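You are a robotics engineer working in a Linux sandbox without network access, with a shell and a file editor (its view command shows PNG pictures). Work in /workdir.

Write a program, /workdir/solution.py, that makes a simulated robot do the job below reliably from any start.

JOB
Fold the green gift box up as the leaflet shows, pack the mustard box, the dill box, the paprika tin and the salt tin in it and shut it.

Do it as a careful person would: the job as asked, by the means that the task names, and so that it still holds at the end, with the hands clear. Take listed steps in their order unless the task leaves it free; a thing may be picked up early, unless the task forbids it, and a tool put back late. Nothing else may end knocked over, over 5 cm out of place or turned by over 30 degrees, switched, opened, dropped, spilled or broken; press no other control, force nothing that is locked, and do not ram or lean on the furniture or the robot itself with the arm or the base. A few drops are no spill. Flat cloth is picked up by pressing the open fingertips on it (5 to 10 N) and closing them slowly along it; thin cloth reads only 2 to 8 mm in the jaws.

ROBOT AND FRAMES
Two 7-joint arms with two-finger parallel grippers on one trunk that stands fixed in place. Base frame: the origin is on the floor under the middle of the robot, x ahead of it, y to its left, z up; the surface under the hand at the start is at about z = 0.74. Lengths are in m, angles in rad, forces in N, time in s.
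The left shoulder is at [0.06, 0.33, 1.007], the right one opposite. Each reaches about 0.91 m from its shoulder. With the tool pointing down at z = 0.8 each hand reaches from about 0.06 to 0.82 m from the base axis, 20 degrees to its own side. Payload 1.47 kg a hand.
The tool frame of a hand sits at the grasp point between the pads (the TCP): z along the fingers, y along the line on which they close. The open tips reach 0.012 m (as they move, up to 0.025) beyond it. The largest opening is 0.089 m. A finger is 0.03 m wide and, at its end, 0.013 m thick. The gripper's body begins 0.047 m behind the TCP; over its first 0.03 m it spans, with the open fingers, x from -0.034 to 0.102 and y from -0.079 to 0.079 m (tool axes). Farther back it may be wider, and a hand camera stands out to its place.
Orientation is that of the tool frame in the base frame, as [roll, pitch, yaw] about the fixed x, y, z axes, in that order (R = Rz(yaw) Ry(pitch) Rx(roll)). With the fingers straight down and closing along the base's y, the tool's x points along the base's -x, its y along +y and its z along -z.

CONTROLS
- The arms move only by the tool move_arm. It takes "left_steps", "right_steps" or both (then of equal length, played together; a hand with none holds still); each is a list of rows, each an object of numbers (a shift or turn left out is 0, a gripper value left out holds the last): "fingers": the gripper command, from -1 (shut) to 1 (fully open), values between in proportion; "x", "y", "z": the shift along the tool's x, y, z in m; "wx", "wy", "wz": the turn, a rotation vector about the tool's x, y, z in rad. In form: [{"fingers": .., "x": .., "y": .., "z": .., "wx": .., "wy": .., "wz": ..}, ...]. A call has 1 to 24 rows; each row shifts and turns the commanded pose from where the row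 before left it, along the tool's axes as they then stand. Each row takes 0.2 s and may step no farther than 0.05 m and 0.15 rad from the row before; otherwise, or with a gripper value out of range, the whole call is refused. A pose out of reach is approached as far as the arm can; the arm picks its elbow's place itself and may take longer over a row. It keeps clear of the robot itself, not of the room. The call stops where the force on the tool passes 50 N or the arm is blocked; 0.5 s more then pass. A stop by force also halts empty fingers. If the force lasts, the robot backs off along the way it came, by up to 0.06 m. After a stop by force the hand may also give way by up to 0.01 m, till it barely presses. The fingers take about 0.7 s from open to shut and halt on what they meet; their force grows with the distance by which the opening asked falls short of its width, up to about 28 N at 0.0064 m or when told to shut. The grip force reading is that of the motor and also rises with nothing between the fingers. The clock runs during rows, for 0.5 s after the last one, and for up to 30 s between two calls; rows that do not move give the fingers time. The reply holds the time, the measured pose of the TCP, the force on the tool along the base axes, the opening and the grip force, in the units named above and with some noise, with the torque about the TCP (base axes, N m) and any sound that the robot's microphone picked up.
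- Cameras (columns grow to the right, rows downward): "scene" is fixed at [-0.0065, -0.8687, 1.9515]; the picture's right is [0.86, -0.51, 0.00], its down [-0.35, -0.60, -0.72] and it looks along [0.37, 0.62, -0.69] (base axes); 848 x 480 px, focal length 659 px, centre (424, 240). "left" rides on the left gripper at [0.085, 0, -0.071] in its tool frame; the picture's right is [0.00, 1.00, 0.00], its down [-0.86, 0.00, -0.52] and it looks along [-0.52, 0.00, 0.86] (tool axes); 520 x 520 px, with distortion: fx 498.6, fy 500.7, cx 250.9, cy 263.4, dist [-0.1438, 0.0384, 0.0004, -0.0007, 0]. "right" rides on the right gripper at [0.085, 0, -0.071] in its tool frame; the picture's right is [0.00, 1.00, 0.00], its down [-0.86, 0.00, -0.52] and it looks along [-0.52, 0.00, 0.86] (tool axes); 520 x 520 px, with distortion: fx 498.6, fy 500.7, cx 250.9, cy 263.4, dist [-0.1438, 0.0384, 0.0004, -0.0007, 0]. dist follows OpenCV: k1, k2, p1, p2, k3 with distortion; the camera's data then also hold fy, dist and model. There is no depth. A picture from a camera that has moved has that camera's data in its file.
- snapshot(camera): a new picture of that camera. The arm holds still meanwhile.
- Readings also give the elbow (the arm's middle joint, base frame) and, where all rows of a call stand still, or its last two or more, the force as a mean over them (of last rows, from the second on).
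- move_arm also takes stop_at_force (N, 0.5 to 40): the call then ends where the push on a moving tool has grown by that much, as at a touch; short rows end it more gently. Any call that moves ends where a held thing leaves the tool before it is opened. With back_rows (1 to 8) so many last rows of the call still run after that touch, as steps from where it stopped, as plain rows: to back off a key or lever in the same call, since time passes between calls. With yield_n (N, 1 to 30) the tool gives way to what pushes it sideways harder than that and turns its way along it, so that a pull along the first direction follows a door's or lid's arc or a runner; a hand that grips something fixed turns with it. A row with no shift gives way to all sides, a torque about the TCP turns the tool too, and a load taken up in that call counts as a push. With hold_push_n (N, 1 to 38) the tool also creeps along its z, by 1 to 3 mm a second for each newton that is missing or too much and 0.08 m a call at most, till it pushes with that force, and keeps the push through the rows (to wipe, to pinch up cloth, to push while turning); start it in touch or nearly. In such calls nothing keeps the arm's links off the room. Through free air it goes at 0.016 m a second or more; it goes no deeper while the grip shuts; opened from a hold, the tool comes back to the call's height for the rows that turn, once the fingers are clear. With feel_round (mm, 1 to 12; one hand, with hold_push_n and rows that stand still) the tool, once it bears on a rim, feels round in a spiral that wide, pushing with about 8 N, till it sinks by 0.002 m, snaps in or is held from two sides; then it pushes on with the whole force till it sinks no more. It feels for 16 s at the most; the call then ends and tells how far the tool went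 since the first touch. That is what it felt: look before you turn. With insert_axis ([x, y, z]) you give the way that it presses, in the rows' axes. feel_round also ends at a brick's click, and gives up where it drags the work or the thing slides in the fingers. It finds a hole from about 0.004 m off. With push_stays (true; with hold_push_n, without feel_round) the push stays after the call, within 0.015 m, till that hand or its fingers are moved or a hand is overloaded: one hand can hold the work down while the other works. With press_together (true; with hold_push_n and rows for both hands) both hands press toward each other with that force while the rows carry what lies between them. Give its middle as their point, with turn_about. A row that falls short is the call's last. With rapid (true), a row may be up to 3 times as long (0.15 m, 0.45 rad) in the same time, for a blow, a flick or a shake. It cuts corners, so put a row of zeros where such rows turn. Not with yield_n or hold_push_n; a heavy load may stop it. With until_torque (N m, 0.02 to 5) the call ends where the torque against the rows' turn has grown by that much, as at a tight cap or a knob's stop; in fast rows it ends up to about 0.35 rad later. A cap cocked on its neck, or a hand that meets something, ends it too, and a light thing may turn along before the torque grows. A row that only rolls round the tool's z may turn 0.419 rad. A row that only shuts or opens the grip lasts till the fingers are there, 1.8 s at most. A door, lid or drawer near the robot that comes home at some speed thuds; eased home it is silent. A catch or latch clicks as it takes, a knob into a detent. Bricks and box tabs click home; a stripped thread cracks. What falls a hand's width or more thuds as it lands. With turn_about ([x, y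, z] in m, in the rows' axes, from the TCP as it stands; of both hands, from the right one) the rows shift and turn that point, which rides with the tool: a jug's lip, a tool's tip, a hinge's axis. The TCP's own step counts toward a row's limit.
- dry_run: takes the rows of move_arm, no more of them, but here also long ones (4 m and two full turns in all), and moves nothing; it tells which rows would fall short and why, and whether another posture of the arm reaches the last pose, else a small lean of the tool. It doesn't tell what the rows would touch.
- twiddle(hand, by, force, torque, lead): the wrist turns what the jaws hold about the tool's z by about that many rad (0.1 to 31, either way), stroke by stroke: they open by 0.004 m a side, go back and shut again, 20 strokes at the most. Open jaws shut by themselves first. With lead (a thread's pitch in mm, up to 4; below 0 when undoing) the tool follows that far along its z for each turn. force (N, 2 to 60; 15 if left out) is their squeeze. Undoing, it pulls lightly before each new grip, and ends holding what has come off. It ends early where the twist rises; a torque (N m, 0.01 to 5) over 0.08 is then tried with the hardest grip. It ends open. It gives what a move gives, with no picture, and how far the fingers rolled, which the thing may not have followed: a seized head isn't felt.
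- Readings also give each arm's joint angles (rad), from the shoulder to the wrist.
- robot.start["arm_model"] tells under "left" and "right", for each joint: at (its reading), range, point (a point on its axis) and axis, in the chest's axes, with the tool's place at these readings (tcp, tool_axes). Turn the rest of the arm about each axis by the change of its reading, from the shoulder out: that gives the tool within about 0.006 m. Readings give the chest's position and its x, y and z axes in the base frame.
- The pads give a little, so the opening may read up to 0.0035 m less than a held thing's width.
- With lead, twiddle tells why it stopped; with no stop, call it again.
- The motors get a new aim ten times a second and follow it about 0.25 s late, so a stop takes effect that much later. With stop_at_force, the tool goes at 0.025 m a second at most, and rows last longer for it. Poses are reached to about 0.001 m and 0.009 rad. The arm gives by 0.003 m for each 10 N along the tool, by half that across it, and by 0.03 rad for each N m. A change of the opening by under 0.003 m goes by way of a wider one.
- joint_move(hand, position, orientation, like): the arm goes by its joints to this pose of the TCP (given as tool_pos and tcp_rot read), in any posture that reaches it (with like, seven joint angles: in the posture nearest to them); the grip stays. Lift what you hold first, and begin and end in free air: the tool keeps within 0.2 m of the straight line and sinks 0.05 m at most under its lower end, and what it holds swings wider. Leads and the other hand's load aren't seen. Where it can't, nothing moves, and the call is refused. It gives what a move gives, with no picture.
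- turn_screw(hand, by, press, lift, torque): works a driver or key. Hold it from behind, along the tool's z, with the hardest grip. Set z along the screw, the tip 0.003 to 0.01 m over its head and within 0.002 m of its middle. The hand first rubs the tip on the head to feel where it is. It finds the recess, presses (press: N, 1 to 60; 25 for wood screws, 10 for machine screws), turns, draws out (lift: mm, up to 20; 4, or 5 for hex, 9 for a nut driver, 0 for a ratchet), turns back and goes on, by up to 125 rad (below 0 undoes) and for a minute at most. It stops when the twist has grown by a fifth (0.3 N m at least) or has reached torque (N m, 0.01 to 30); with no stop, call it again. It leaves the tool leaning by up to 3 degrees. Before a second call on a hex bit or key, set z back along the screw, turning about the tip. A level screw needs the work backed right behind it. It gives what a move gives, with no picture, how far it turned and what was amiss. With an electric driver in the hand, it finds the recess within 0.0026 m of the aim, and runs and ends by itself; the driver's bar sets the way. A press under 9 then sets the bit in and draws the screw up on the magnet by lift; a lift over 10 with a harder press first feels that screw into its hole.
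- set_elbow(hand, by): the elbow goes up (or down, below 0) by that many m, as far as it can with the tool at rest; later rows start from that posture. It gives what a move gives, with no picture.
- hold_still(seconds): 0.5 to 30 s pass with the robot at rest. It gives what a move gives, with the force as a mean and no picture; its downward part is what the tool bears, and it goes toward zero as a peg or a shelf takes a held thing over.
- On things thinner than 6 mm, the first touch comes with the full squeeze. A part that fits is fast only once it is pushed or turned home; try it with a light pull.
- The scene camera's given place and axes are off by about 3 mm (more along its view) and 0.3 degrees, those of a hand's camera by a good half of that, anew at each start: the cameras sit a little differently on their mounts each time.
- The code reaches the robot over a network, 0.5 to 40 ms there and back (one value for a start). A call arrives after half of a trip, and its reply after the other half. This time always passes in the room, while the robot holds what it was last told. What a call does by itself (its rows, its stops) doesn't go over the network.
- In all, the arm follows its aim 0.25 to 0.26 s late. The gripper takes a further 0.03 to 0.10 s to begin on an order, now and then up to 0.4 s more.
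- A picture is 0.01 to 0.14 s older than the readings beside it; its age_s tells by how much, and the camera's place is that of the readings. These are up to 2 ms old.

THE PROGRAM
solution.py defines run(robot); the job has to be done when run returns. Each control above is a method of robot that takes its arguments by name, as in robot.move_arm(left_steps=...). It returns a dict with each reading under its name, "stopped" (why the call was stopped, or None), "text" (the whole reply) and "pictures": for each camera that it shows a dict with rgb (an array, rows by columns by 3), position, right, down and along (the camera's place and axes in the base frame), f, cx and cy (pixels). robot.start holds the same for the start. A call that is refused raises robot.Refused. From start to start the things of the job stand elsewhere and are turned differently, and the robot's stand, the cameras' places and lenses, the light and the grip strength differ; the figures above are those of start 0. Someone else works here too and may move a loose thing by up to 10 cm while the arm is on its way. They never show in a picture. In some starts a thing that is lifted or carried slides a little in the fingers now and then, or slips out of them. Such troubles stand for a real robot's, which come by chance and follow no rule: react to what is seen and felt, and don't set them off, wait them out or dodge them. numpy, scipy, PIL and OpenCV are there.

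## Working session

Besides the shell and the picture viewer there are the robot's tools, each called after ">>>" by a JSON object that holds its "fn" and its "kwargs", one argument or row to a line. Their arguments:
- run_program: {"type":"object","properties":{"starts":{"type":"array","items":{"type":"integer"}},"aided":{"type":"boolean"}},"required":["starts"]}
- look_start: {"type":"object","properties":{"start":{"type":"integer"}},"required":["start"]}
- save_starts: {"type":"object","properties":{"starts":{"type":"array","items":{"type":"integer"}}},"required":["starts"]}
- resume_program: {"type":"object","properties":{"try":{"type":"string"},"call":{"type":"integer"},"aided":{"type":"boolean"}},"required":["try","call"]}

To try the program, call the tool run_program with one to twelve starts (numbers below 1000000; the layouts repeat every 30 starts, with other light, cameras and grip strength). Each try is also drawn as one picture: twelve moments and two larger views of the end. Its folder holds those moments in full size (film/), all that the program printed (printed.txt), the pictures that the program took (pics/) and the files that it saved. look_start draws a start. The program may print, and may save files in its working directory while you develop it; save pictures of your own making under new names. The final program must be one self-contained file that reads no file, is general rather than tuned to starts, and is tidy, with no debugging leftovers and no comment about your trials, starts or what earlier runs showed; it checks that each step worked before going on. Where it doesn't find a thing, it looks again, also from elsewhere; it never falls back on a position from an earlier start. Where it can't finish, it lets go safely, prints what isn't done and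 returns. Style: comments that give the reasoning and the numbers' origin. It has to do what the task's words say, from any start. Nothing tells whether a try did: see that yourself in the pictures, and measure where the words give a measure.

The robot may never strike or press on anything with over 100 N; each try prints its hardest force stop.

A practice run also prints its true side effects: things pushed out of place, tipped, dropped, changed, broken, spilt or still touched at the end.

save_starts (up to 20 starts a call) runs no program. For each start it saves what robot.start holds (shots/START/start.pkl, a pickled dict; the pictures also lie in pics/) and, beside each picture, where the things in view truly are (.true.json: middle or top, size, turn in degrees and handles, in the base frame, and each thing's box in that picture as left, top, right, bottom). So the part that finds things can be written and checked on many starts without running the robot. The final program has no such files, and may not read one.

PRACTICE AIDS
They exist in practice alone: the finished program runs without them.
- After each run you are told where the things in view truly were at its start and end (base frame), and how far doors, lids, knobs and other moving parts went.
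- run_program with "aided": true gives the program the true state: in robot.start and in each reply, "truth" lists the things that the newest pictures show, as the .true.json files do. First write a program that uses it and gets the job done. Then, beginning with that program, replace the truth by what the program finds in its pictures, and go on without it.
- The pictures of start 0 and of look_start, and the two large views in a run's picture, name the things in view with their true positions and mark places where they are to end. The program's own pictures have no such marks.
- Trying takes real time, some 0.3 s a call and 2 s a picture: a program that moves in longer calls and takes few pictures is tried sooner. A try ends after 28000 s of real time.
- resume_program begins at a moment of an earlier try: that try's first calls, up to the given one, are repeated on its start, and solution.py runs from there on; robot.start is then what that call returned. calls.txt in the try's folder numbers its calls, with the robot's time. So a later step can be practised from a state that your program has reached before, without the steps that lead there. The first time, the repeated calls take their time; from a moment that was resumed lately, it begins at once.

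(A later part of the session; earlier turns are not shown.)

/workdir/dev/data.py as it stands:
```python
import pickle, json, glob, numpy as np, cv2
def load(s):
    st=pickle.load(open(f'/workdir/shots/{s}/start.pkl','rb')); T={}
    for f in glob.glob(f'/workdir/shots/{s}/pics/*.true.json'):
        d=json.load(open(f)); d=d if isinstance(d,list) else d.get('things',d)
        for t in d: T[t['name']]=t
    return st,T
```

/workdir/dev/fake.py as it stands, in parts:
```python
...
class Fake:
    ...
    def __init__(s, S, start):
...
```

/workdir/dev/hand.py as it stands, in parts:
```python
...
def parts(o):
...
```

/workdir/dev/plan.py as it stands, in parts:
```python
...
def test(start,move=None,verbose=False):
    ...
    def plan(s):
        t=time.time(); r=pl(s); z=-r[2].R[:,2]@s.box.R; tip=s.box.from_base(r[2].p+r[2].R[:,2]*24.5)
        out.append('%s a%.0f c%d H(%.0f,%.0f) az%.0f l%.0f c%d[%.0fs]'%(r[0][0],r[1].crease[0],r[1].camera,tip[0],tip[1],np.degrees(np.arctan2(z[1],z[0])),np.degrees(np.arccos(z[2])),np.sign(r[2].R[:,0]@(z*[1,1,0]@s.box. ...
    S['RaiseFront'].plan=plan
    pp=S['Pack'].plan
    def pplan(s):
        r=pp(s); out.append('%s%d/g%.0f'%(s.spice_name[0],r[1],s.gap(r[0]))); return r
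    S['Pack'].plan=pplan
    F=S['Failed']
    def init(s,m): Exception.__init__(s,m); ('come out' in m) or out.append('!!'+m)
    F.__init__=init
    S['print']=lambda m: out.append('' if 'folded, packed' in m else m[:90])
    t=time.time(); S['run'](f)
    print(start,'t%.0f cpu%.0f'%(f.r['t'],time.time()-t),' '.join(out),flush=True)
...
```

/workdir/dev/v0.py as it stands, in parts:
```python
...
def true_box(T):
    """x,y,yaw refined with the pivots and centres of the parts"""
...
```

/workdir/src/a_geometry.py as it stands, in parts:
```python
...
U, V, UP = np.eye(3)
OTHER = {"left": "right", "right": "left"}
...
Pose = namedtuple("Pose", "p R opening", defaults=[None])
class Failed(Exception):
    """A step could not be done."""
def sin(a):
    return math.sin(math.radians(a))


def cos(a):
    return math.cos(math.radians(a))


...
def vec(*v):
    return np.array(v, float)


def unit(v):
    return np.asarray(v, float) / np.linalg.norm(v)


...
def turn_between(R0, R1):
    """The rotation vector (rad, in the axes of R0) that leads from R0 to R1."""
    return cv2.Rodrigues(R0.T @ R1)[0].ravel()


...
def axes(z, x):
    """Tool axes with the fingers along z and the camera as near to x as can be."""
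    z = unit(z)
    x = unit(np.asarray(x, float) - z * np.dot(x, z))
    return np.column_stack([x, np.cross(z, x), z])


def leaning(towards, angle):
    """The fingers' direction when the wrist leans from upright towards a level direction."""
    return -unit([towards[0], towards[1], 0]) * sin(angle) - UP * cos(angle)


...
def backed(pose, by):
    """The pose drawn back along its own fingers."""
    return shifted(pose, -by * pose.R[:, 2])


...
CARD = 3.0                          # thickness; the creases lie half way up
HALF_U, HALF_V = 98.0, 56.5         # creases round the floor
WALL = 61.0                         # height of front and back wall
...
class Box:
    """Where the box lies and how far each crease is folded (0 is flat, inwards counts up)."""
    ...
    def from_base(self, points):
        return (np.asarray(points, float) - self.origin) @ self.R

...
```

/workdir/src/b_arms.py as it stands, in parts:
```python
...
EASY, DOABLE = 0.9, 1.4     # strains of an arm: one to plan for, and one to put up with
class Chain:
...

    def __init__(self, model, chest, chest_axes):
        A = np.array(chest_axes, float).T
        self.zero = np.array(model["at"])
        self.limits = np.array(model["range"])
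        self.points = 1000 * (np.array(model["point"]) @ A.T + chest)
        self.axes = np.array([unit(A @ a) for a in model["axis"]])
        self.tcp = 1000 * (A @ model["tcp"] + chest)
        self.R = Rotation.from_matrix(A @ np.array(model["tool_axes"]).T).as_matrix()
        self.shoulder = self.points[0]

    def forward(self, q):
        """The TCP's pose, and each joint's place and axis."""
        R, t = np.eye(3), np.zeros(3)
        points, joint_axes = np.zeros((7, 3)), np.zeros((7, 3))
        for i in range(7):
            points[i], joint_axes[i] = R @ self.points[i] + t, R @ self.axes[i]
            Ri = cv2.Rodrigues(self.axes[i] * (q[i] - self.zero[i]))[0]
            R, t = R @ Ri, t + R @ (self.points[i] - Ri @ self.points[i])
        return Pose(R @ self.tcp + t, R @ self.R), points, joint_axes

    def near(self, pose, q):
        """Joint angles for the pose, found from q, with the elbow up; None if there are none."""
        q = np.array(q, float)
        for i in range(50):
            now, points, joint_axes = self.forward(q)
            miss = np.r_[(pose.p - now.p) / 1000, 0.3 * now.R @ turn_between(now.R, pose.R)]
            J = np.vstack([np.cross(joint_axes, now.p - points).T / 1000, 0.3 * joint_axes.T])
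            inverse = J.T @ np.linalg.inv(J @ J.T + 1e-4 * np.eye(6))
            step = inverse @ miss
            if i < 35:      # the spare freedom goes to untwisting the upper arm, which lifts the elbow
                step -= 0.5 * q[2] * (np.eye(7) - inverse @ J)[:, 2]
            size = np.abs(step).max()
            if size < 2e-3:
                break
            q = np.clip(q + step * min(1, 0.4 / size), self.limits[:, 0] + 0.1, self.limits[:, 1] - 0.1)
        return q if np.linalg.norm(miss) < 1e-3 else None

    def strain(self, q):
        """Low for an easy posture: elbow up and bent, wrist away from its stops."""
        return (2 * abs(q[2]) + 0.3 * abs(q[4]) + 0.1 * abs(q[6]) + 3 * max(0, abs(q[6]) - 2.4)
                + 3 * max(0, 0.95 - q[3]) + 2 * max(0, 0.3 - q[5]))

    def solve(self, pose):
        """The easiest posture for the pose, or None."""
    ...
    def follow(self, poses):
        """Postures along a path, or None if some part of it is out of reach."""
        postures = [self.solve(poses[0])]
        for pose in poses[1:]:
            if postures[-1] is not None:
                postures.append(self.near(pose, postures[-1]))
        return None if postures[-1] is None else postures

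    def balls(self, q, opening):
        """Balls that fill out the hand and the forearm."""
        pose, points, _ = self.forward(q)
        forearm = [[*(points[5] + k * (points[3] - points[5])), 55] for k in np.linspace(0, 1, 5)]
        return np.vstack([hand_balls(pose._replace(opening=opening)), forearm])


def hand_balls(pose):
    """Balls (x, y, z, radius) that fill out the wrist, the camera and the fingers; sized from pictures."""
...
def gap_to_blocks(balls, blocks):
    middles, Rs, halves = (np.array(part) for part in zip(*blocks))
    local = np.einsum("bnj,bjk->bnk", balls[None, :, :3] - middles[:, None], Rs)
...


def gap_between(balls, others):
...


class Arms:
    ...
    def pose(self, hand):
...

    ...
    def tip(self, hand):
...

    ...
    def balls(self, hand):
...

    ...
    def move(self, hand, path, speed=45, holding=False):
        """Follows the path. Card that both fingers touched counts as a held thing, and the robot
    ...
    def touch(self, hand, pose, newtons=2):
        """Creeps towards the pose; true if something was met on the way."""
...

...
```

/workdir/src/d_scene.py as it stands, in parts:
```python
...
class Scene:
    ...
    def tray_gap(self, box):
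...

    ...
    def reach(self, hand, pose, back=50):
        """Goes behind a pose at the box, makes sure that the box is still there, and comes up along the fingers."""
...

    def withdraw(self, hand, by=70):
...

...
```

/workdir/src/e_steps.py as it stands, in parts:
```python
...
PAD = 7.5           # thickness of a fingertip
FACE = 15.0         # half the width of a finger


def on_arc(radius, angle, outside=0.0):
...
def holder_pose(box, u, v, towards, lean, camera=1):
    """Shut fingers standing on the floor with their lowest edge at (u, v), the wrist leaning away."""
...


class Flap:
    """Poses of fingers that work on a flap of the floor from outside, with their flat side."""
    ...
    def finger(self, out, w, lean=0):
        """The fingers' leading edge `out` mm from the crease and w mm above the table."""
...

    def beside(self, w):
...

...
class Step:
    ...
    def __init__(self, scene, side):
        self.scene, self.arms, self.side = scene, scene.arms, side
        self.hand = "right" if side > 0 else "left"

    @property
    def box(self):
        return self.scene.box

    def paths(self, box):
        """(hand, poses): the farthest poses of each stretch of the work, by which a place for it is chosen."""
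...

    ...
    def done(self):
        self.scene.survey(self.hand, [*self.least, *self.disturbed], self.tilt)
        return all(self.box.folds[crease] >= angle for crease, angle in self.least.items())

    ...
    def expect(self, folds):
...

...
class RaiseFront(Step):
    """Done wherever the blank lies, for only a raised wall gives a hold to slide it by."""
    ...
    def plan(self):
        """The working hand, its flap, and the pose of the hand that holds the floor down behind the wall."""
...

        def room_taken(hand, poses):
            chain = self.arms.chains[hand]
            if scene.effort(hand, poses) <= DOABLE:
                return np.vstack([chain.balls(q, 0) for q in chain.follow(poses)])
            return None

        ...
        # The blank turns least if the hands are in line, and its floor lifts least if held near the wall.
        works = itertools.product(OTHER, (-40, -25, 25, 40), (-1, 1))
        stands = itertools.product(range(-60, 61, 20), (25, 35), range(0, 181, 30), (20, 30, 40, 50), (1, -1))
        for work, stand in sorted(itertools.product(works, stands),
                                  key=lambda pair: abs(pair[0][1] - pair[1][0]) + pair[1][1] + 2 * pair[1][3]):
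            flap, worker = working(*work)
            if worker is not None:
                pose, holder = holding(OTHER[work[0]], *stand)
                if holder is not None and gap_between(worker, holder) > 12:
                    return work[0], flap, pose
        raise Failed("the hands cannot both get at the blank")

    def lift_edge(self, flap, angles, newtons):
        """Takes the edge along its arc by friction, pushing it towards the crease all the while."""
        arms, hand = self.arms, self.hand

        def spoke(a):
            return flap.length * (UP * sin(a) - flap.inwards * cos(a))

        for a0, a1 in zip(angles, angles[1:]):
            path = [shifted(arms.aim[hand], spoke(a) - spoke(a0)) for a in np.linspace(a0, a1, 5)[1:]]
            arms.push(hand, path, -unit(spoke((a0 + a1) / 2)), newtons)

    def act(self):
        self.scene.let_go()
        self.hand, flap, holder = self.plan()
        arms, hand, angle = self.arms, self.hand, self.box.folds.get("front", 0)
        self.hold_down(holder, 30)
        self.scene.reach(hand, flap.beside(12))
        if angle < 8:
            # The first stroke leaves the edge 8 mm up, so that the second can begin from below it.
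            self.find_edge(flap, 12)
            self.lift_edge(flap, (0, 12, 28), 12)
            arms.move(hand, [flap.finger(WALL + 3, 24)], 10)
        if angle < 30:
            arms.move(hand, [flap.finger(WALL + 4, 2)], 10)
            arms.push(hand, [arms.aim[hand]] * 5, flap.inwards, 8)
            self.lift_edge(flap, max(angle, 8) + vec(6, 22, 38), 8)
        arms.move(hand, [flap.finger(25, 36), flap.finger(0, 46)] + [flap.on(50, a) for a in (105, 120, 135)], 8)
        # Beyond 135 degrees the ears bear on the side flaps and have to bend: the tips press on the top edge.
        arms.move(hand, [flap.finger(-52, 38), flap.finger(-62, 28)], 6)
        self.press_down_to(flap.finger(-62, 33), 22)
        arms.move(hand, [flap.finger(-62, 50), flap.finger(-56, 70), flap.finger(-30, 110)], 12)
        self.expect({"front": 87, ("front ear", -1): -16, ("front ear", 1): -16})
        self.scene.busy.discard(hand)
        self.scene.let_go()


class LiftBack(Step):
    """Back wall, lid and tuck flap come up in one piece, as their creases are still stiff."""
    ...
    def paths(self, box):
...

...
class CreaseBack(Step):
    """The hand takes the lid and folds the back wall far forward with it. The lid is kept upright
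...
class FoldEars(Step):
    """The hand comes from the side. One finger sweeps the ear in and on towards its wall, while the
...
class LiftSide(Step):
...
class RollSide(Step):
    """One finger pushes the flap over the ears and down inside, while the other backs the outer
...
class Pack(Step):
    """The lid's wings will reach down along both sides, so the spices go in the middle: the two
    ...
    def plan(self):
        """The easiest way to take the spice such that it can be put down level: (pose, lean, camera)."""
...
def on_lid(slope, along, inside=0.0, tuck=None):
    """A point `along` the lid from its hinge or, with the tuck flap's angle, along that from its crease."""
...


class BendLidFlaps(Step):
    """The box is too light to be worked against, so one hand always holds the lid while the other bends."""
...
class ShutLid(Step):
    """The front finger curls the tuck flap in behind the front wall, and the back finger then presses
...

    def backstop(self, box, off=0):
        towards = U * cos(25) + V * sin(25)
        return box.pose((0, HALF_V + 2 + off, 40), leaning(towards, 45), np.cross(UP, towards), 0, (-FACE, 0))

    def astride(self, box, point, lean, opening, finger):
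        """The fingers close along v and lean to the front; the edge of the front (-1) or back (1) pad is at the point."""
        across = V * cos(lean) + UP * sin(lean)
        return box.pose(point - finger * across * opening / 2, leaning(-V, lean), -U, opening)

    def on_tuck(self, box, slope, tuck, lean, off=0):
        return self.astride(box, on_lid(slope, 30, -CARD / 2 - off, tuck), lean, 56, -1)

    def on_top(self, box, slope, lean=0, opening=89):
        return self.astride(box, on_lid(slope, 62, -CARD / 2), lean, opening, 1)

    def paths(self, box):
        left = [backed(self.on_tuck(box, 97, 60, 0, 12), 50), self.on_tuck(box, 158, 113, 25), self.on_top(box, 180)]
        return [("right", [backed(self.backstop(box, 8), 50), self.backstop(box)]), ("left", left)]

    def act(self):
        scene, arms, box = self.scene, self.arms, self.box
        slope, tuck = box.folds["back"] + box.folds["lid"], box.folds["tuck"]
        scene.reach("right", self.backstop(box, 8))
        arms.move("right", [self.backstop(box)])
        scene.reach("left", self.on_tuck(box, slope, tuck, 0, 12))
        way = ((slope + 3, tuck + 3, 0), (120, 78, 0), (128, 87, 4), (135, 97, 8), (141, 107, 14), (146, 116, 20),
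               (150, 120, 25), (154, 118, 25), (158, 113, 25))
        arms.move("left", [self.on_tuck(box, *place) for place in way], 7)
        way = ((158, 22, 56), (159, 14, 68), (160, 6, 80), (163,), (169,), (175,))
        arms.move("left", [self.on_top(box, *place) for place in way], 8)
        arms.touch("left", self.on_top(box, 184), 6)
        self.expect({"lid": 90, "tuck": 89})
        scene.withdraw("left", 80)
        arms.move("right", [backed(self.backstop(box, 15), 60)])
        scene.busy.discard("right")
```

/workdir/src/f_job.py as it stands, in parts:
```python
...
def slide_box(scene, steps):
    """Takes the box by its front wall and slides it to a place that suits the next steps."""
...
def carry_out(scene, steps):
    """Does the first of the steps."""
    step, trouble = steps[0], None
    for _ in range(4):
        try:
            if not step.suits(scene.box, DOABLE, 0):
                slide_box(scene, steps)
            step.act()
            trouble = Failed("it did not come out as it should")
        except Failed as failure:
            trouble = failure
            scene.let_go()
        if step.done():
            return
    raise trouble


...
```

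```bash
cd /workdir && export OMP_NUM_THREADS=1 OPENBLAS_NUM_THREADS=1; python - <<'E'
p='/workdir/src/b_arms.py'; s=open(p).read()
a=s.index('    def __init__(self, model, chest'); b=s.index('    def strain(self, q):')
s=s[:a]+'''    def __init__(self, model, chest, chest_axes):
        A = np.array(chest_axes, float).T
        self.zero = np.array(model["at"])
        self.low, self.high = (np.array(model["range"]) + (0.1, -0.1)).T
        self.points = 1000 * (np.array(model["point"]) @ A.T + chest)
        self.axes = np.array([unit(A @ a) for a in model["axis"]])
        self.tcp = 1000 * (A @ model["tcp"] + chest)
        self.R = Rotation.from_matrix(A @ np.array(model["tool_axes"]).T).as_matrix()
        self.shoulder = self.points[0]
        self.twists = np.zeros((7, 4, 4))       # how points move as each joint begins to turn
        self.twists[:, :3, :3] = np.cross(np.eye(3), self.axes[:, None])
        self.twists[:, :3, 3] = np.cross(self.points, self.axes)

    def forward(self, q):
        """The TCP's pose, and for each joint the matrix that takes its link from the model's place to its own."""
        angles = (q - self.zero)[:, None, None]
        links = np.eye(4) + np.sin(angles) * self.twists + (1 - np.cos(angles)) * (self.twists @ self.twists)
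        for i in range(1, 7):
            links[i] = links[i - 1] @ links[i]
        R, t = links[6, :3, :3], links[6, :3, 3]
        return Pose(R @ self.tcp + t, R @ self.R), links

    def near(self, pose, q):
        """Joint angles for the pose, found from q, with the elbow up; None if there are none."""
        q = np.array(q, float)
        for i in range(30):
            now, links = self.forward(q)
            R, t = links[:, :3, :3], links[:, :3, 3]
            miss = np.concatenate([(pose.p - now.p) / 1000, 0.3 * now.R @ turn_between(now.R, pose.R)])
            moves = R @ (self.twists[:, :3, :3] @ ((now.p - t)[:, None] @ R).transpose(0, 2, 1) + self.twists[:, :3, 3:])
            J = np.concatenate([moves / 1000, 0.3 * R @ self.axes[:, :, None]], axis=1)[:, :, 0].T
            inverse = J.T @ np.linalg.inv(J @ J.T + 1e-4 * np.eye(6))
            step = inverse @ miss
            if i < 22:      # the spare freedom goes to untwisting the upper arm, which lifts the elbow
                spare = np.eye(7)[2] - inverse @ J[:, 2]
                step -= (q[2] + step[2]) * spare / max(spare[2], 0.3)
            size = np.abs(step).max()
            if size < 2e-3:
                break
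            q = np.clip(q + step * min(1, 0.5 / size), self.low, self.high)
        return q if np.linalg.norm(miss) < 1e-3 else None

'''+s[b:]
s=s.replace('''        pose, points, _ = self.forward(q)
        forearm = [[*(points[5] + k * (points[3] - points[5])), 55] for k in np.linspace(0, 1, 5)]
        return np.vstack([hand_balls(pose._replace(opening=opening)), forearm])''','''        pose, links = self.forward(q)
        elbow, wrist = (links[i, :3] @ (*self.points[i], 1) for i in (3, 5))
        return np.vstack([hand_balls(pose._replace(opening=opening)), np.linspace((*wrist, 55), (*elbow, 55), 5)])''')
open(p,'w').write(s)
E
cat > /tmp/t2.py <<'E'
import sys,glob,time; sys.path.insert(0,'/workdir/dev')
from fake import Fake
S={};O={}
for f in sorted(glob.glob('/workdir/src/[a-h]_*.py')): exec(compile(open(f).read(),f,'exec'),S)
for f in sorted(glob.glob('/workdir/dev/src_pre_scene/[a-b]_*.py')): exec(compile(open(f).read(),f,'exec'),O)
globals().update(S)
f=Fake(S,16); g=Fake(O,16); rng=np.random.default_rng(0); P=[]
for i in range(300):
    h=['left','right'][i%2]; P.append((h,Pose(vec(rng.uniform(350,750),rng.uniform(-100,450)*(1 if h=='left' else -1),rng.uniform(760,1000)),axes(leaning(rng.normal(size=2),rng.uniform(0,70)),rng.normal(size=3)))))
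R=[]
for F in(f,g):
    t=time.time(); R.append([F.ch[h].solve(p) for h,p in P]); print((time.time()-t)/300)
st=lambda q: 9 if q is None else f.ch['left'].strain(q)
d=[(round(st(a),2),round(st(b),2)) for a,b in zip(*R) if min(st(a),st(b))<1.5 and abs(st(a)-st(b))>0.05]; print(sum(st(a)<1.5 for a in R[0]),d)
sc=Scene(f); sc.box=box=Box(526,138,35.3); sc.edge=380; sc.tray=vec(643,-163,-44)
flap=Flap(box,-V,WALL,0,40,-1); Pp=[flap.beside(0), flap.finger(0, 46), flap.finger(-62, 28), flap.finger(-62, 70)]
ch=sc.arms.chains['right']; W=np.vstack([ch.balls(q,0) for q in ch.follow(Pp)]); ch=sc.arms.chains['left']
for az in(60,90,120,150):
  for l in(30,40,50):
    for c in(1,-1):
        h=holder_pose(box,-60,35,(cos(az),sin(az)),l,c); q=ch.solve(h)
        print(az,l,c,None if q is None else (q.round(2),round(ch.strain(q),1),round(gap_between(W,ch.balls(q,0)))))
E
python /tmp/t2.py
```

```text
0.005107457637786865
0.033391239643096926
226 [(np.float64(1.01), np.float64(2.96)), (9, np.float64(0.35))]
60 30 1 (array([0.35, 0.25, 0.  , 2.42, 1.15, 0.52, 0.97]), np.float64(0.4), 5)
60 30 -1 (array([ 0.35,  0.25,  0.  ,  2.42,  1.15,  0.52, -2.17]), np.float64(0.6), 5)
60 40 1 (array([0.25, 0.28, 0.  , 2.42, 1.35, 0.67, 0.71]), np.float64(0.5), 15)
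60 40 -1 (array([ 0.25,  0.28,  0.  ,  2.42,  1.35,  0.67, -2.44]), np.float64(0.8), 15)
60 50 1 (array([0.13, 0.33, 0.  , 2.42, 1.46, 0.85, 0.52]), np.float64(0.5), 25)
60 50 -1 (array([ 0.13,  0.33,  0.  ,  2.42,  1.46,  0.85, -2.62]), np.float64(1.4), 25)
90 30 1 (array([0.51, 0.23, 0.  , 2.47, 1.72, 0.22, 1.02]), np.float64(0.8), 24)
90 30 -1 (array([ 0.51,  0.23,  0.  ,  2.47,  1.72,  0.22, -2.12]), np.float64(0.9), -2)
90 40 1 (array([0.41, 0.21, 0.  , 2.51, 2.09, 0.39, 0.58]), np.float64(0.7), 44)
90 40 -1 (array([ 0.41,  0.21,  0.  ,  2.51,  2.09,  0.39, -2.56]), np.float64(1.4), 13)
90 50 1 (array([0.3 , 0.22, 0.  , 2.59, 2.23, 0.63, 0.35]), np.float64(0.7), 63)
90 50 -1 (array([ 0.3 ,  0.22,  0.  ,  2.59,  2.23,  0.63, -2.79]), np.float64(2.1), 34)
120 30 1 None
120 30 -1 (array([ 0.49,  0.27,  0.  ,  2.72,  0.08, -0.38, -0.02]), np.float64(1.4), -15)
120 40 1 None
120 40 -1 None
120 50 1 None
120 50 -1 None
150 30 1 (array([ 0.44,  0.22,  0.  ,  2.47, -1.64,  0.26, -1.03]), np.float64(0.7), 26)
150 30 -1 (array([ 0.44,  0.23,  0.  ,  2.47, -1.64,  0.26,  2.11]), np.float64(0.8), -9)
150 40 1 (array([ 0.54,  0.21,  0.  ,  2.51, -1.98,  0.42, -0.62]), np.float64(0.7), 47)
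150 40 -1 (array([ 0.54,  0.21,  0.  ,  2.51, -1.98,  0.42,  2.53]), np.float64(1.2), 11)
150 50 1 (array([ 0.65,  0.23,  0.  ,  2.57, -2.12,  0.65, -0.38]), np.float64(0.7), 68)
150 50 -1 (array([ 0.65,  0.23,  0.  ,  2.57, -2.12,  0.65,  2.76]), np.float64(2.0), 35)
```

```bash
cd /workdir && export OMP_NUM_THREADS=1 OPENBLAS_NUM_THREADS=1; sed -i 's/for i in range(30):$/for i in range(40):/; s/if i < 22:      #/if i < 30:      #/' src/b_arms.py && sed -i 's/return all(self.box.folds\[crease\] >= angle/return all(self.box.folds.get(crease, 0) >= angle/; s/gap_between(worker, holder) > 12/gap_between(worker, holder) > 10/' src/e_steps.py && python /tmp/t2.py | head -3; time python dev/plan.py 16 2>&1 | tail -30
```

```text
0.009493099053700766
0.039368223349253335
226 [(np.float64(1.01), np.float64(2.96)), (9, np.float64(0.35))]
16 t55 cpu70 l a-40 c-1 H(-40,25) az90 l50 c1[17s] !!the right hand cannot get to [446. 182. 804.] l a-40 c-1 H(-40,25) az90 l50 c1[18s] !!the right hand cannot get to [446. 182. 804.] l a-40 c-1 H(-40,25) az90 l50 c1[15s] !!the right hand cannot get to [446. 182. 804.] l a-40 c-1 H(-40,25) az90 l50 c1[18s] !!the right hand cannot get to [446. 182. 804.] Stopped, as the right hand cannot get to [446. 182. 804.]. Not done: raise the front wall,
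real	1m11.589s
user	1m11.019s
sys	0m0.156s
```

```bash
cd /workdir && export OMP_NUM_THREADS=1 OPENBLAS_NUM_THREADS=1; python - <<'E'
p='/workdir/src/e_steps.py'; s=open(p).read()
a=s.index('        def room_taken(hand, poses):'); b=s.index('    def lift_edge(self')
s=s[:a]+'''        def rated(hand, poses):
            """The effort that the poses take, and the room."""
            chain, effort = self.arms.chains[hand], scene.effort(hand, poses)
            if effort > DOABLE:
                return math.inf, None
            return effort, np.vstack([chain.balls(q, 0) for q in chain.follow(poses)])

        @functools.cache
        def working(hand, along, camera):
            flap = Flap(box, -V, WALL, 0, along, camera)
            return flap, *rated(hand, [flap.beside(60), flap.beside(0), flap.finger(0, 46), flap.finger(-62, 28)])

        @functools.cache
        def holding(hand, u, azimuth, lean, camera):
            pose = holder_pose(box, u, 35, (cos(azimuth), sin(azimuth)), lean, camera)
            if gap_to_blocks(hand_balls(pose), swept) < 3:
                return pose, math.inf, None
            return pose, *rated(hand, [backed(pose, 50), pose])

        # The blank turns least if the hands are in line, and is held best by an upright hand.
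        works = itertools.product(OTHER, (-40, 40), (-1, 1))
        stands = itertools.product(range(-60, 61, 20), range(0, 181, 30), (25, 32, 40, 50), (1, -1))
        choices = sorted((abs(work[1] - stand[0]) / 150 + stand[2] / 25, work, stand) for work, stand in itertools.product(works, stands))
        best, least = None, math.inf
        for cost, (hand, *work), stand in choices:
            flap, effort, worker = working(hand, *work)
            if cost + effort < least:
                pose, more_effort, holder = holding(OTHER[hand], *stand)
                cost += effort + more_effort
                if cost < least and gap_between(worker, holder) > 10:
                    uncrossed = SIDE_OF[hand] * (flap.finger(0, 0).p - backed(pose, 250).p)[1] > -40
                    best, least = ((hand, flap, pose), cost) if uncrossed else (best, least)
        if best is None:
            raise Failed("the hands cannot both get at the blank")
        return best

'''+s[b:]
open(p,'w').write(s)
E
time python dev/plan.py 16 2>&1 | tail -30
```

```text
16 t169 cpu50 r a-40 c1 H(46,35) az0 l25 c1[10s] LiftBa-1@95,140,0[3s] !!there is no place on the table where the hands can do it !!there is no place on the table where the hands can do it !!there is no place on the table where the hands can do it !!there is no place on the table where the hands can do it Stopped, as there is no place on the table where the hands can do it. Not done: fold in th
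real	0m51.071s
user	0m49.826s
sys	0m0.248s
```

```bash
cd /workdir && export OMP_NUM_THREADS=1 OPENBLAS_NUM_THREADS=1; cat > dev/grid.py <<'E'
import sys,glob,time; sys.path.insert(0,'/workdir/dev')
from fake import Fake
S={}
for f in sorted(glob.glob('/workdir/src/[a-h]_*.py')): exec(compile(open(f).read(),f,'exec'),S)
globals().update(S)
f=Fake(S,16); sc=Scene(f); sc.edge=600
steps=[LiftBack(sc,-1),CreaseBack(sc,-1),FoldEars(sc,-1),FoldEars(sc,1),LiftSide(sc,1),RollSide(sc,1),LiftSide(sc,-1),RollSide(sc,-1),Pack(sc,'mustard box',-1),Pack(sc,'dill box',1),BendLidFlaps(sc,1),ShutLid(sc,-1)]
def ch(e): return '.' if e>9 else '#' if e>1.4 else '+' if e>0.9 else str(int(e*10))
print('y=60..340 step 40; digits: strain*10; one group per path')
for st in steps:
    for yaw in ([st.yaws[0]] if len(sys.argv)<2 else st.yaws[:3]):
        row=[]
        for x in(475,530,580):
            E=[[sc.effort(h,p) for h,p in st.paths(Box(x,y,yaw))] for y in range(60,341,40)]
            row.append(' '.join(st.paths(Box(x,0,yaw))[i][0][0]+''.join(ch(e[i]) for e in E) for i in range(len(E[0]))))
        print('%-12s %+d %4d '%(type(st).__name__,st.side,yaw),' | '.join(row))
E
python dev/grid.py 1
```

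```text
y=60..340 step 40; digits: strain*10; one group per path
LiftBack     -1    0  r44333335 l++++++++ | r3333336. l++++++87 | r33333+.. l888776+.
LiftBack     -1   15  r3333333# l######++ | r333333.. l###+++++ | r33336... l+++++++8
LiftBack     -1  -15  r4443348+ l++++++.. | r4433347. l7777#... | r333333.. l47#.....
CreaseBack   -1    0  l33322222 | l63322222 | l.8322224
CreaseBack   -1   15  l73333322 | l.#333322 | l...73332
CreaseBack   -1  -15  l22222226 | l222224#. | l2225#...
FoldEars     -1  -90  r53210000 l######## | r32100000 l#######. | r2000000. l####....
FoldEars     -1 -105  r54321111 l#####... | r33111111 l##...... | r2101111. l........
FoldEars     -1  -75  r43210000 l####.### | r22111001 l######## | r2111102. l########
FoldEars     +1  -90  l78776544 r###.#### | l56554444 r######## | l44433333 r########
FoldEars     +1 -105  l55444444 r######.. | l33344443 r######## | l33333333 r.#######
FoldEars     +1  -75  l7++++876 r######+. | l67777765 r#+#..... | l45565544 r........
LiftSide     +1  -90  l78776544 r##.+++++ | l56554444 r+++++877 | l44433333 r88766666
LiftSide     +1 -105  l55444444 r######## | l33344443 r######## | l33333333 r####++++
LiftSide     +1  -75  l7++++876 r++876666 | l67777765 r66555555 | l45565544 r5555555#
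RollSide     +1  -90  l78776544 r11111113 | l56554444 r1111114. | l44433333 r111116..
RollSide     +1 -105  l55444444 r11111112 | l33344443 r1111111. | l33333333 r111112..
RollSide     +1  -75  l7++++876 r1111111+ | l67777765 r111111+. | l45565544 r11111...
LiftSide     -1  -90  r53210000 l#+++++++ | r32100000 l++++++++ | r2000000. l8888776+
LiftSide     -1 -105  r54321111 l+++++++# | r33111111 l78888+.. | r2101111. l544+....
LiftSide     -1  -75  r43210000 l#######+ | r22111001 l####++++ | r2111102. l+++++++8
RollSide     -1  -90  r53210000 l11111111 | r32100000 l11111111 | r2000000. l11111111
RollSide     -1 -105  r54321111 l11111111 | r33111111 l11111111 | r2101111. l11111113
RollSide     -1  -75  r43210000 l11111111 | r22111001 l11111111 | r2111102. l11111111
Pack         +1  -90  r4322222. | r311111.. | r11111#..
Pack         +1 -105  r333222+. | r222226.. | r22225...
Pack         +1  -75  r4321111+ | r2100008. | r100006..
Pack         +1  -90  r322222.. | r22222... | r2222#...
Pack         +1 -105  r32222#.. | r2222+... | r2228....
Pack         +1  -75  r3222228. | r222225.. | r22224...
BendLidFlaps +1  -90  r56666777 l44433333 l22211000 | r55666666 l4444338. l22211100 | r5555668# l44447... l62111000
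BendLidFlaps +1  -97  r66777778 l4433335. l22110001 | r66667777 l44446#.. l21110011 | r66666677 l46+..... l+2100001
BendLidFlaps +1  -83  r55566666 l44443333 l32222110 | r555555+# l44444334 l22222110 | r++##.... l5444448. l42221110
ShutLid      -1  -90  r333337.. l####+876 | r333+.... l##++7776 | r#....... l++866665
ShutLid      -1  -97  r3333337. l##+78766 | r33336... l++777666 | r34+..... l65666565
ShutLid      -1  -83  r3333+... l..###+87 | r4+...... l####++77 | r........ l###++666
```

```bash
cd /workdir && export OMP_NUM_THREADS=1 OPENBLAS_NUM_THREADS=1; cat > /tmp/t3.py <<'E'
exec(open('/workdir/dev/grid.py').read().split("def ch(e)")[0])
np.set_printoptions(precision=2,suppress=True)
for st,pl in((steps[2],(542,264,-90)),(steps[2],(580,140,-90)),(steps[3],(542,264,-90)),(steps[3],(475,140,-90)),(steps[6],(475,140,-90)),(steps[0],(475,140,0)),(steps[-1],(475,100,-90))):
    for h,P in st.paths(Box(*pl)):
        if len(P)==1: continue
        c=sc.arms.chains[h]; Q=c.follow(P); print(type(st).__name__,pl,h)
        for q in Q or []: print('   ',q,'%.2f'%c.strain(q))
E
python /tmp/t3.py
```

```text
FoldEars (542, 264, -90) left
    [-0.76  0.56  0.    2.05  0.7   1.48 -2.76] 1.57
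    [-0.48  0.64  0.    1.99  0.92  1.36 -2.68] 1.39
    [-0.52  1.31  0.    0.71  0.9   1.76 -2.22] 1.20
    [-0.42  0.85  0.    1.61  0.95  1.43 -2.52] 0.90
FoldEars (580, 140, -90) left
    [-0.47  0.47  0.    2.22  0.95  1.32 -2.73] 1.53
    [-0.2   0.63  0.    2.02  1.16  1.23 -2.63] 1.30
    [-0.31  1.19  0.    0.94  1.    1.55 -2.21] 0.54
    [-0.17  0.85  0.    1.63  1.13  1.29 -2.45] 0.75
FoldEars (542, 264, -90) right
    [ 0.62  0.44  0.    2.27  1.93  0.88 -2.68] 1.70
    [ 0.68  0.77  0.    1.78  1.85  0.79 -2.48] 1.05
    [ 0.36  1.04  0.    1.24  1.39  1.   -2.13] 0.63
    [ 0.58  0.97  0.    1.42  1.61  0.83 -2.26] 0.71
FoldEars (475, 140, -90) right
    [ 0.37  0.2   0.    2.66  1.79  1.   -2.84] 2.14
    [ 0.52  0.5   0.    2.25  1.86  0.93 -2.72] 1.79
    [ 0.19  0.75  0.    1.75  1.4   1.08 -2.4 ] 0.67
    [ 0.42  0.67  0.    1.95  1.67  0.94 -2.55] 1.20
LiftSide (475, 140, -90) left
    [-0.15  0.23  0.    2.44 -0.    0.47 -1.72] 0.17
    [-0.47  0.55 -0.    2.1   0.88  1.24 -2.68] 1.37
    [-0.25  0.27  0.    2.28  1.02  1.2  -2.52] 0.93
    [-0.55  0.41  0.    2.06  0.79  1.38 -2.57] 1.01
LiftBack (475, 140, 0) left
    [-0.27  0.26  0.    2.4  -0.    0.49 -1.84] 0.18
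    [-0.58  0.61  0.    1.98  0.79  1.31 -2.67] 1.32
    [-0.15  0.02  0.    2.31  1.02  1.26 -2.29] 0.53
    [-0.63  0.35  0.    1.95  0.73  1.54 -2.5 ] 0.75
ShutLid (475, 100, -90) right
    [ 0.41  0.79  0.    1.42  0.89  1.15 -0.5 ] 0.32
    [ 0.48  0.83  0.    1.46  0.94  1.06 -0.53] 0.34
ShutLid (475, 100, -90) left
    [0.46 0.14 0.   1.76 0.   1.25 2.03] 0.20
    [ 0.54 -0.01  0.    2.56 -0.81  0.3   2.86] 1.91
    [ 0.56  0.12  0.    2.38 -0.    0.64  2.13] 0.21
```

```bash
cd /workdir && export OMP_NUM_THREADS=1 OPENBLAS_NUM_THREADS=1; python - <<'E'
p='/workdir/src/b_arms.py'; s=open(p).read()
s=s.replace('''        return (2 * abs(q[2]) + 0.3 * abs(q[4]) + 0.1 * abs(q[6]) + 3 * max(0, abs(q[6]) - 2.4)
                + 3 * max(0, 0.95 - q[3]) + 2 * max(0, 0.3 - q[5]))''','''        return (2 * abs(q[2]) + 0.2 * abs(q[4]) + 0.1 * abs(q[6]) + 3 * max(0, abs(q[6]) - 2.7)
                + 3 * max(0, 0.95 - q[3]) + 2 * max(0, 0.3 - q[5]))''')
open(p,'w').write(s)
p='/workdir/src/e_steps.py'; s=open(p).read()
s=s.replace('''        self.scene, self.arms, self.side = scene, scene.arms, side
        self.hand = "right" if side > 0 else "left"

''','''        self.scene, self.arms, self.side = scene, scene.arms, side

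    @property
    def hand(self):
        return HAND_AT[self.side]

''')
s=s.replace('''FACE = 15.0         # half the width of a finger
''','''FACE = 15.0         # half the width of a finger
HAND_AT = {-1: "left", 1: "right"}
''')
s=s.replace('''        hand = "right" if side > 0 else "left"
''','''        hand = HAND_AT[side]
''')
s=s.replace("self.hand, flap, holder = self.plan()","self.side, flap, holder = self.plan()")
s=s.replace("best, least = ((hand, flap, pose), cost)","best, least = ((-SIDE_OF[hand], flap, pose), cost)")
a=s.index('    def backstop(self, box, off=0):')
s=s[:a]+'''    def backstop(self, box, off=0):
        towards = -self.side * U * cos(25) + V * sin(25)
        return box.pose((0, HALF_V + 2 + off, 40), leaning(towards, 45), np.cross(towards, self.side * UP), 0, (-FACE, 0))

    def astride(self, box, point, lean, opening, finger):
        """The fingers close along v and lean to the front; the edge of the front (-1) or back (1) pad is at the point."""
        across = V * cos(lean) + UP * sin(lean)
        return box.pose(point - finger * across * opening / 2, leaning(-V, lean), self.side * U, opening)

    def on_tuck(self, box, slope, tuck, lean, off=0):
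        return self.astride(box, on_lid(slope, 30, -CARD / 2 - off, tuck), lean, 56, -1)

    def on_top(self, box, slope, lean=0, opening=89):
        return self.astride(box, on_lid(slope, 62, -CARD / 2), lean, opening, 1)

    def paths(self, box):
        poses = [backed(self.on_tuck(box, 97, 60, 0, 12), 50), self.on_tuck(box, 158, 113, 25), self.on_top(box, 180)]
        return [(OTHER[self.hand], [backed(self.backstop(box, 8), 50), self.backstop(box)]), (self.hand, poses)]

    def suits(self, box, strain, spare):
        """The hands may swap their parts."""
        for self.side in (-1, 1):
            if super().suits(box, strain, spare):
                return True
        return False

    def act(self):
        scene, arms, box, hand, other = self.scene, self.arms, self.box, self.hand, OTHER[self.hand]
        slope, tuck = box.folds["back"] + box.folds["lid"], box.folds["tuck"]
        scene.reach(other, self.backstop(box, 8))
        arms.move(other, [self.backstop(box)])
        scene.reach(hand, self.on_tuck(box, slope, tuck, 0, 12))
        way = ((slope + 3, tuck + 3, 0), (120, 78, 0), (128, 87, 4), (135, 97, 8), (141, 107, 14), (146, 116, 20),
               (150, 120, 25), (154, 118, 25), (158, 113, 25))
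        arms.move(hand, [self.on_tuck(box, *place) for place in way], 7)
        way = ((158, 22, 56), (159, 14, 68), (160, 6, 80), (163,), (169,), (175,))
        arms.move(hand, [self.on_top(box, *place) for place in way], 8)
        arms.touch(hand, self.on_top(box, 184), 6)
        self.expect({"lid": 90, "tuck": 89})
        scene.withdraw(hand, 80)
        arms.move(other, [backed(self.backstop(box, 15), 60)])
        scene.busy.discard(other)
'''
open(p,'w').write(s)
p='/workdir/src/f_job.py'; s=open(p).read()
s=s.replace('''            if not step.suits(scene.box, DOABLE, 0):
                slide_box(scene, steps)
            step.act()
''','''            if not step.suits(scene.box, DOABLE, 0):
                slide_box(scene, steps)
                if not step.suits(scene.box, DOABLE, 0):
                    raise Failed("the box has not come to lie where it was to")
            step.act()
''')
open(p,'w').write(s)
p='/workdir/dev/plan.py'; s=open(p).read()
s=s.replace("(r[0][0],r[1].crease","('lr'[r[0]>0],r[1].crease")
s=s.replace("    F=S['Failed']","""    sa=S['ShutLid'].act
    def sact(s): out.append('shut-'+s.hand); sa(s)
    S['ShutLid'].act=sact
    F=S['Failed']""")
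open(p,'w').write(s)
E
sed -i 's/,ShutLid(sc,-1)\]/,ShutLid(sc,-1),ShutLid(sc,1)]/' dev/grid.py; python dev/grid.py 1 | grep -E "Ears|Shut|LiftB"; (python dev/plan.py 16 25 7 > /tmp/p1.txt 2>&1 &  python dev/plan.py 0 4 13 > /tmp/p2.txt 2>&1; wait); cat /tmp/p1.txt /tmp/p2.txt | cut -c1-600
```

```text
LiftBack     -1    0  r33333335 l44444433 | r3333336. l44444437 | r22222+.. l444444+.
LiftBack     -1   15  r2222222# l87665444 | r222222.. l55444444 | r22226... l54444444
LiftBack     -1  -15  r33333333 l444434.. | r3333333. l4443+... | r333333.. l46#.....
FoldEars     -1  -90  r43210000 l++++8887 | r32100000 l777766#. | r1000000. l555+....
FoldEars     -1 -105  r54211111 l77778... | r32111111 l+#...... | r1100000. l........
FoldEars     -1  -75  r43210000 l++++.+++ | r21110001 l+++++887 | r1111002. l++887667
FoldEars     +1  -90  l77665433 r+++.+++8 | l55544333 r88877666 | l33332233 r5556668#
FoldEars     +1 -105  l44333333 r######.. | l22333333 r++++#+++ | l22222333 r.+++++++
FoldEars     +1  -75  l78+88765 r665555+. | l56776654 r++#..... | l45555443 r........
ShutLid      -1  -90  r222227.. l++767776 | r223+.... l65566776 | r#....... l33456665
ShutLid      -1  -97  r2222226. l65677766 | r22225... l45667666 | r23+..... l34566555
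ShutLid      -1  -83  r2222+... l..++6677 | r4+...... l++865677 | r........ l76445666
ShutLid      +1  -90  l22222222 r........ | l22222222 r+#...... | l32235+#. r........
ShutLid      +1  -97  l22222222 r........ | l22222224 r........ | l..#..... r........
ShutLid      +1  -83  l22222222 r+++..... | l22222222 r5....... | l2222223+ r........
  UNREACHABLE left [0.364 0.366 0.772] [-0.65  0.1   0.    2.78  1.34  0.93 -2.82]
  J7 left t203 [-0.93  0.54 -0.    2.12  0.56  1.48 -2.86]
  J7 left t204 [-0.9   0.53 -0.    2.17  0.59  1.43 -2.87]
  J7 left t204 [-0.88  0.54 -0.    2.16  0.6   1.44 -2.86]
  J7 left t204 [-0.87  0.56 -0.    2.14  0.61  1.44 -2.85]
16 t629 cpu36 r a-40 c1 H(46,35) az0 l25 c1[10s] Crease-1@95,140,0[5s] FoldEa-1@95,320,-90[4s] m28/g7 Pack+1@95,140,-90[0s] d0/g6 p0/g7 s0/g16 shut-left 
25 t43 cpu3 !!the hands cannot both get at the blank !!the hands cannot both get at the blank !!the hands cannot both get at the blank !!the hands cannot both get at the blank Stopped, as the hands cannot both get at the blank. Not done: raise the front wall, lift t
  jump left [0.47  0.28  1.028] [-1.18  0.25  0.99 -0.01  0.38 -0.07 -0.23]
  J7 left t5 [ 0.13 -0.23  0.    2.11 -0.03  1.25 -2.89]
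  UNREACHABLE right [ 0.403 -0.43   1.044] [-0.33 -0.48  0.    2.29  0.    1.34 -0.33]
  UNREACHABLE right [ 0.448 -0.403  1.052] [-0.23 -0.4   0.    2.21  0.    1.27 -0.3 ]
7 t41 cpu4 !!the hands cannot both get at the blank !!the hands cannot both get at the blank !!the hands cannot both get at the blank !!the hands cannot both get at the blank Stopped, as the hands cannot both get at the blank. Not done: raise the front wall, lift t
  J7 left t204 [-0.96  0.57  0.    2.06  0.53  1.52 -2.86]
  J7 left t204 [-0.93  0.57  0.    2.12  0.56  1.46 -2.87]
  J7 left t205 [-0.91  0.58  0.    2.1   0.57  1.47 -2.86]
  J7 left t205 [-0.9   0.59  0.    2.08  0.58  1.47 -2.85]
0 t628 cpu41 r a40 c1 H(-53,23) az120 l25 c1[5s] LiftBa-1@95,140,0[10s] FoldEa-1@95,340,-90[7s] Pack+1@95,140,-90[0s] m18/g7 d0/g5 p0/g6 s0/g10 shut-left 
  J7 left t191 [-0.84  0.52  0.    2.2   0.64  1.41 -2.86]
  J7 left t192 [-0.83  0.53  0.    2.19  0.65  1.41 -2.85]
  UNREACHABLE left [0.379 0.428 1.038] [-0.33 -0.57  0.    2.38  0.15  1.28 -0.43]
4 t621 cpu34 r a-40 c-1 H(46,35) az-0 l25 c1[5s] LiftBa-1@95,140,0[8s] FoldEa-1@95,300,-90[6s] m18/g7 Pack+1@95,140,-90[0s] d0/g6 p0/g20 s0/g11 shut-left 
  UNREACHABLE right [ 0.426 -0.417  1.049] [-0.28 -0.44  0.    2.25  0.    1.3  -0.32]
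  UNREACHABLE right [ 0.471 -0.387  1.056] [-0.19 -0.35  0.    2.17  0.    1.24 -0.29]
  J7 left t195 [-0.85  0.52  0.    2.21  0.64  1.41 -2.87]
  J7 left t195 [-0.83  0.53  0.    2.19  0.65  1.41 -2.86]
13 t618 cpu30 l a-40 c1 H(47,35) az-0 l32 c1[1s] LiftBa-1@95,140,0[8s] FoldEa-1@95,300,-90[5s] m18/g7 Pack+1@95,140,-90[0s] d0/g5 p0/g22 s0/g28 shut-left 
```

```bash
cd /workdir && export OMP_NUM_THREADS=1 OPENBLAS_NUM_THREADS=1; python - <<'E'
p='/workdir/src/b_arms.py'; s=open(p).read()
s=s.replace('''            size = np.abs(step).max()
            if size < 2e-3:
                break
            q = np.clip(q + step * min(1, 0.5 / size), self.low, self.high)
        return q if np.linalg.norm(miss) < 1e-3 else None''','''            size = np.abs(step).max()
            q = np.clip(q + step * 0.5 / max(size, 0.5), self.low, self.high)
            if size < 2e-3:
                break
        return q if np.linalg.norm(miss) < 3e-3 else None''')
open(p,'w').write(s)
p='/workdir/src/e_steps.py'; s=open(p).read()
s=s.replace("leaning(-V, lean), self.side * U, opening)","leaning(-V, lean), -U, opening)")
s=s.replace("stands = itertools.product(range(-60, 61, 20), range(0, 181, 30), (25, 32, 40, 50), (1, -1))","stands = itertools.product((-75, -60, -40, 0, 40, 60, 75), (-30, -15, *range(0, 181, 30), 195, 210), (25, 32, 40, 50), (1, -1))")
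open(p,'w').write(s)
E
cat > dev/planA.py <<'E'
import sys,glob,time,json; sys.path.insert(0,'/workdir/dev')
from fake import Fake
import v0
from data import load
S={}
for f in sorted(glob.glob('/workdir/src/[a-h]_*.py')): exec(compile(open(f).read(),f,'exec'),S)
globals().update(S)
def scene_of(start):
    st,T=load(start); b,_=v0.true_box(T); sc=Scene(Fake(S,start)); sc.box=Box(b.x,b.y,b.yaw); sc.edge=json.load(open('/workdir/dev/edges.json'))[str(start)]
    sp=np.array([[1000*T[n]['centre'][0],1000*T[n]['centre'][1],T[n]['yaw']] for n in SPICES]); sc.tray=np.r_[sp[:,:2].mean(0),sp[1,2]-3]; return sc
def describe(s,r):
    z=-r[2].R[:,2]@s.box.R; tip=s.box.from_base(r[2].p+r[2].R[:,2]*24.5)
    return '%s a%.0f c%d H(%.0f,%.0f) az%.0f l%.0f c%d'%('lr'[r[0]>0],r[1].crease[0],r[1].camera,tip[0],tip[1],np.degrees(np.arctan2(z[1],z[0])),np.degrees(np.arccos(z[2])),np.sign(r[2].R[:,0]@(z*[1,1,0]@s.box.R.T)))
if __name__=='__main__':
  for start in map(int,sys.argv[1:]):
    sc=scene_of(start); s=RaiseFront(sc,1); t=time.time()
    try: d=describe(s,s.plan())
    except Failed: d='NONE'
    print(start,'(%.0f,%.0f,%.0f) edge%.0f tray%.0f'%(sc.box.x,sc.box.y,sc.box.yaw,sc.edge,sc.tray_gap(sc.box)),d,'%.0fs'%(time.time()-t),flush=True)
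E
(python dev/planA.py $(seq 0 14) > /tmp/p1.txt 2>&1 &  python dev/planA.py $(seq 15 29) > /tmp/p2.txt 2>&1; wait); cat /tmp/p1.txt /tmp/p2.txt | cut -c1-200; python dev/grid.py 1 | grep Shut
```

```text
0 (528,245,-97) edge372 tray117 l a-40 c1 H(47,39) az-15 l25 c-1 7s
1 (494,258,-70) edge386 tray130 r a40 c1 H(-53,23) az120 l25 c1 9s
2 (598,139,-125) edge432 tray6 l a-40 c1 H(53,23) az60 l25 c1 11s
3 (586,224,-137) edge380 tray138 l a-40 c1 H(47,39) az-15 l25 c-1 5s
4 (563,-50,47) edge386 tray95 r a-40 c-1 H(47,39) az-15 l25 c1 10s
5 (560,92,-77) edge434 tray74 r a40 c1 H(-53,23) az120 l25 c1 13s
6 (594,296,-31) edge440 tray249 NONE 1s
7 (575,325,-86) edge442 tray33 l a-40 c1 H(64,41) az-30 l32 c-1 2s
8 (590,110,-118) edge434 tray37 l a-40 c1 H(53,23) az60 l25 c1 9s
9 (558,166,-75) edge430 tray39 r a40 c1 H(-53,23) az120 l25 c1 11s
10 (600,210,-94) edge480 tray38 l a-40 c1 H(47,39) az-15 l25 c-1 2s
11 (505,208,-135) edge382 tray142 l a-40 c1 H(53,23) az60 l25 c1 14s
12 (547,198,-80) edge378 tray32 r a40 c1 H(-53,23) az120 l25 c1 7s
13 (576,347,-111) edge384 tray173 l a-40 c1 H(62,39) az-15 l25 c-1 2s
14 (569,252,-98) edge428 tray74 l a-40 c1 H(47,39) az-15 l25 c-1 3s
15 (548,232,-103) edge436 tray63 l a-40 c1 H(47,39) az-15 l25 c-1 8s
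16 (526,138,35) edge374 tray45 r a-40 c1 H(47,39) az-15 l25 c1 15s
17 (551,143,-107) edge438 tray112 r a40 c1 H(-53,23) az120 l25 c1 10s
18 (587,82,-92) edge484 tray178 r a40 c1 H(-53,23) az120 l25 c1 9s
19 (498,256,-104) edge384 tray169 l a-40 c1 H(47,39) az-15 l25 c-1 10s
20 (603,130,-89) edge434 tray59 r a40 c1 H(-53,23) az120 l25 c1 8s
21 (582,114,-74) edge428 tray115 r a40 c1 H(-53,23) az120 l25 c1 11s
22 (540,170,-72) edge446 tray49 r a40 c1 H(-53,23) az120 l25 c1 11s
23 (554,260,-86) edge430 tray122 l a-40 c1 H(47,39) az-15 l25 c-1 2s
24 (534,258,-84) edge376 tray154 l a-40 c1 H(47,39) az-15 l25 c-1 7s
25 (598,339,-68) edge488 tray94 NONE 1s
26 (537,115,45) edge382 tray41 r a-40 c-1 H(47,39) az-15 l25 c1 16s
27 (559,319,-82) edge434 tray60 l a-40 c1 H(49,41) az-30 l32 c-1 2s
28 (493,157,-104) edge386 tray144 r a40 c1 H(-53,23) az120 l25 c1 12s
29 (598,102,-66) edge478 tray21 r a40 c1 H(-53,23) az120 l25 c1 10s
ShutLid      -1  -90  r222227.. l++767776 | r223+.... l65566776 | r#....... l33456665
ShutLid      -1  -97  r2222226. l65677766 | r22225... l45667666 | r23+..... l34566555
ShutLid      -1  -83  r2222+... l..++6677 | r4+...... l++765677 | r........ l76445666
ShutLid      +1  -90  l22222222 r114..... | l22222222 r1+...... | l32235+#. r........
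ShutLid      +1  -97  l22222222 r112..... | l22222225 r1+...... | l.###.... r........
ShutLid      +1  -83  l22222222 r116..... | l22222222 r1#...... | l2222223+ r........
```

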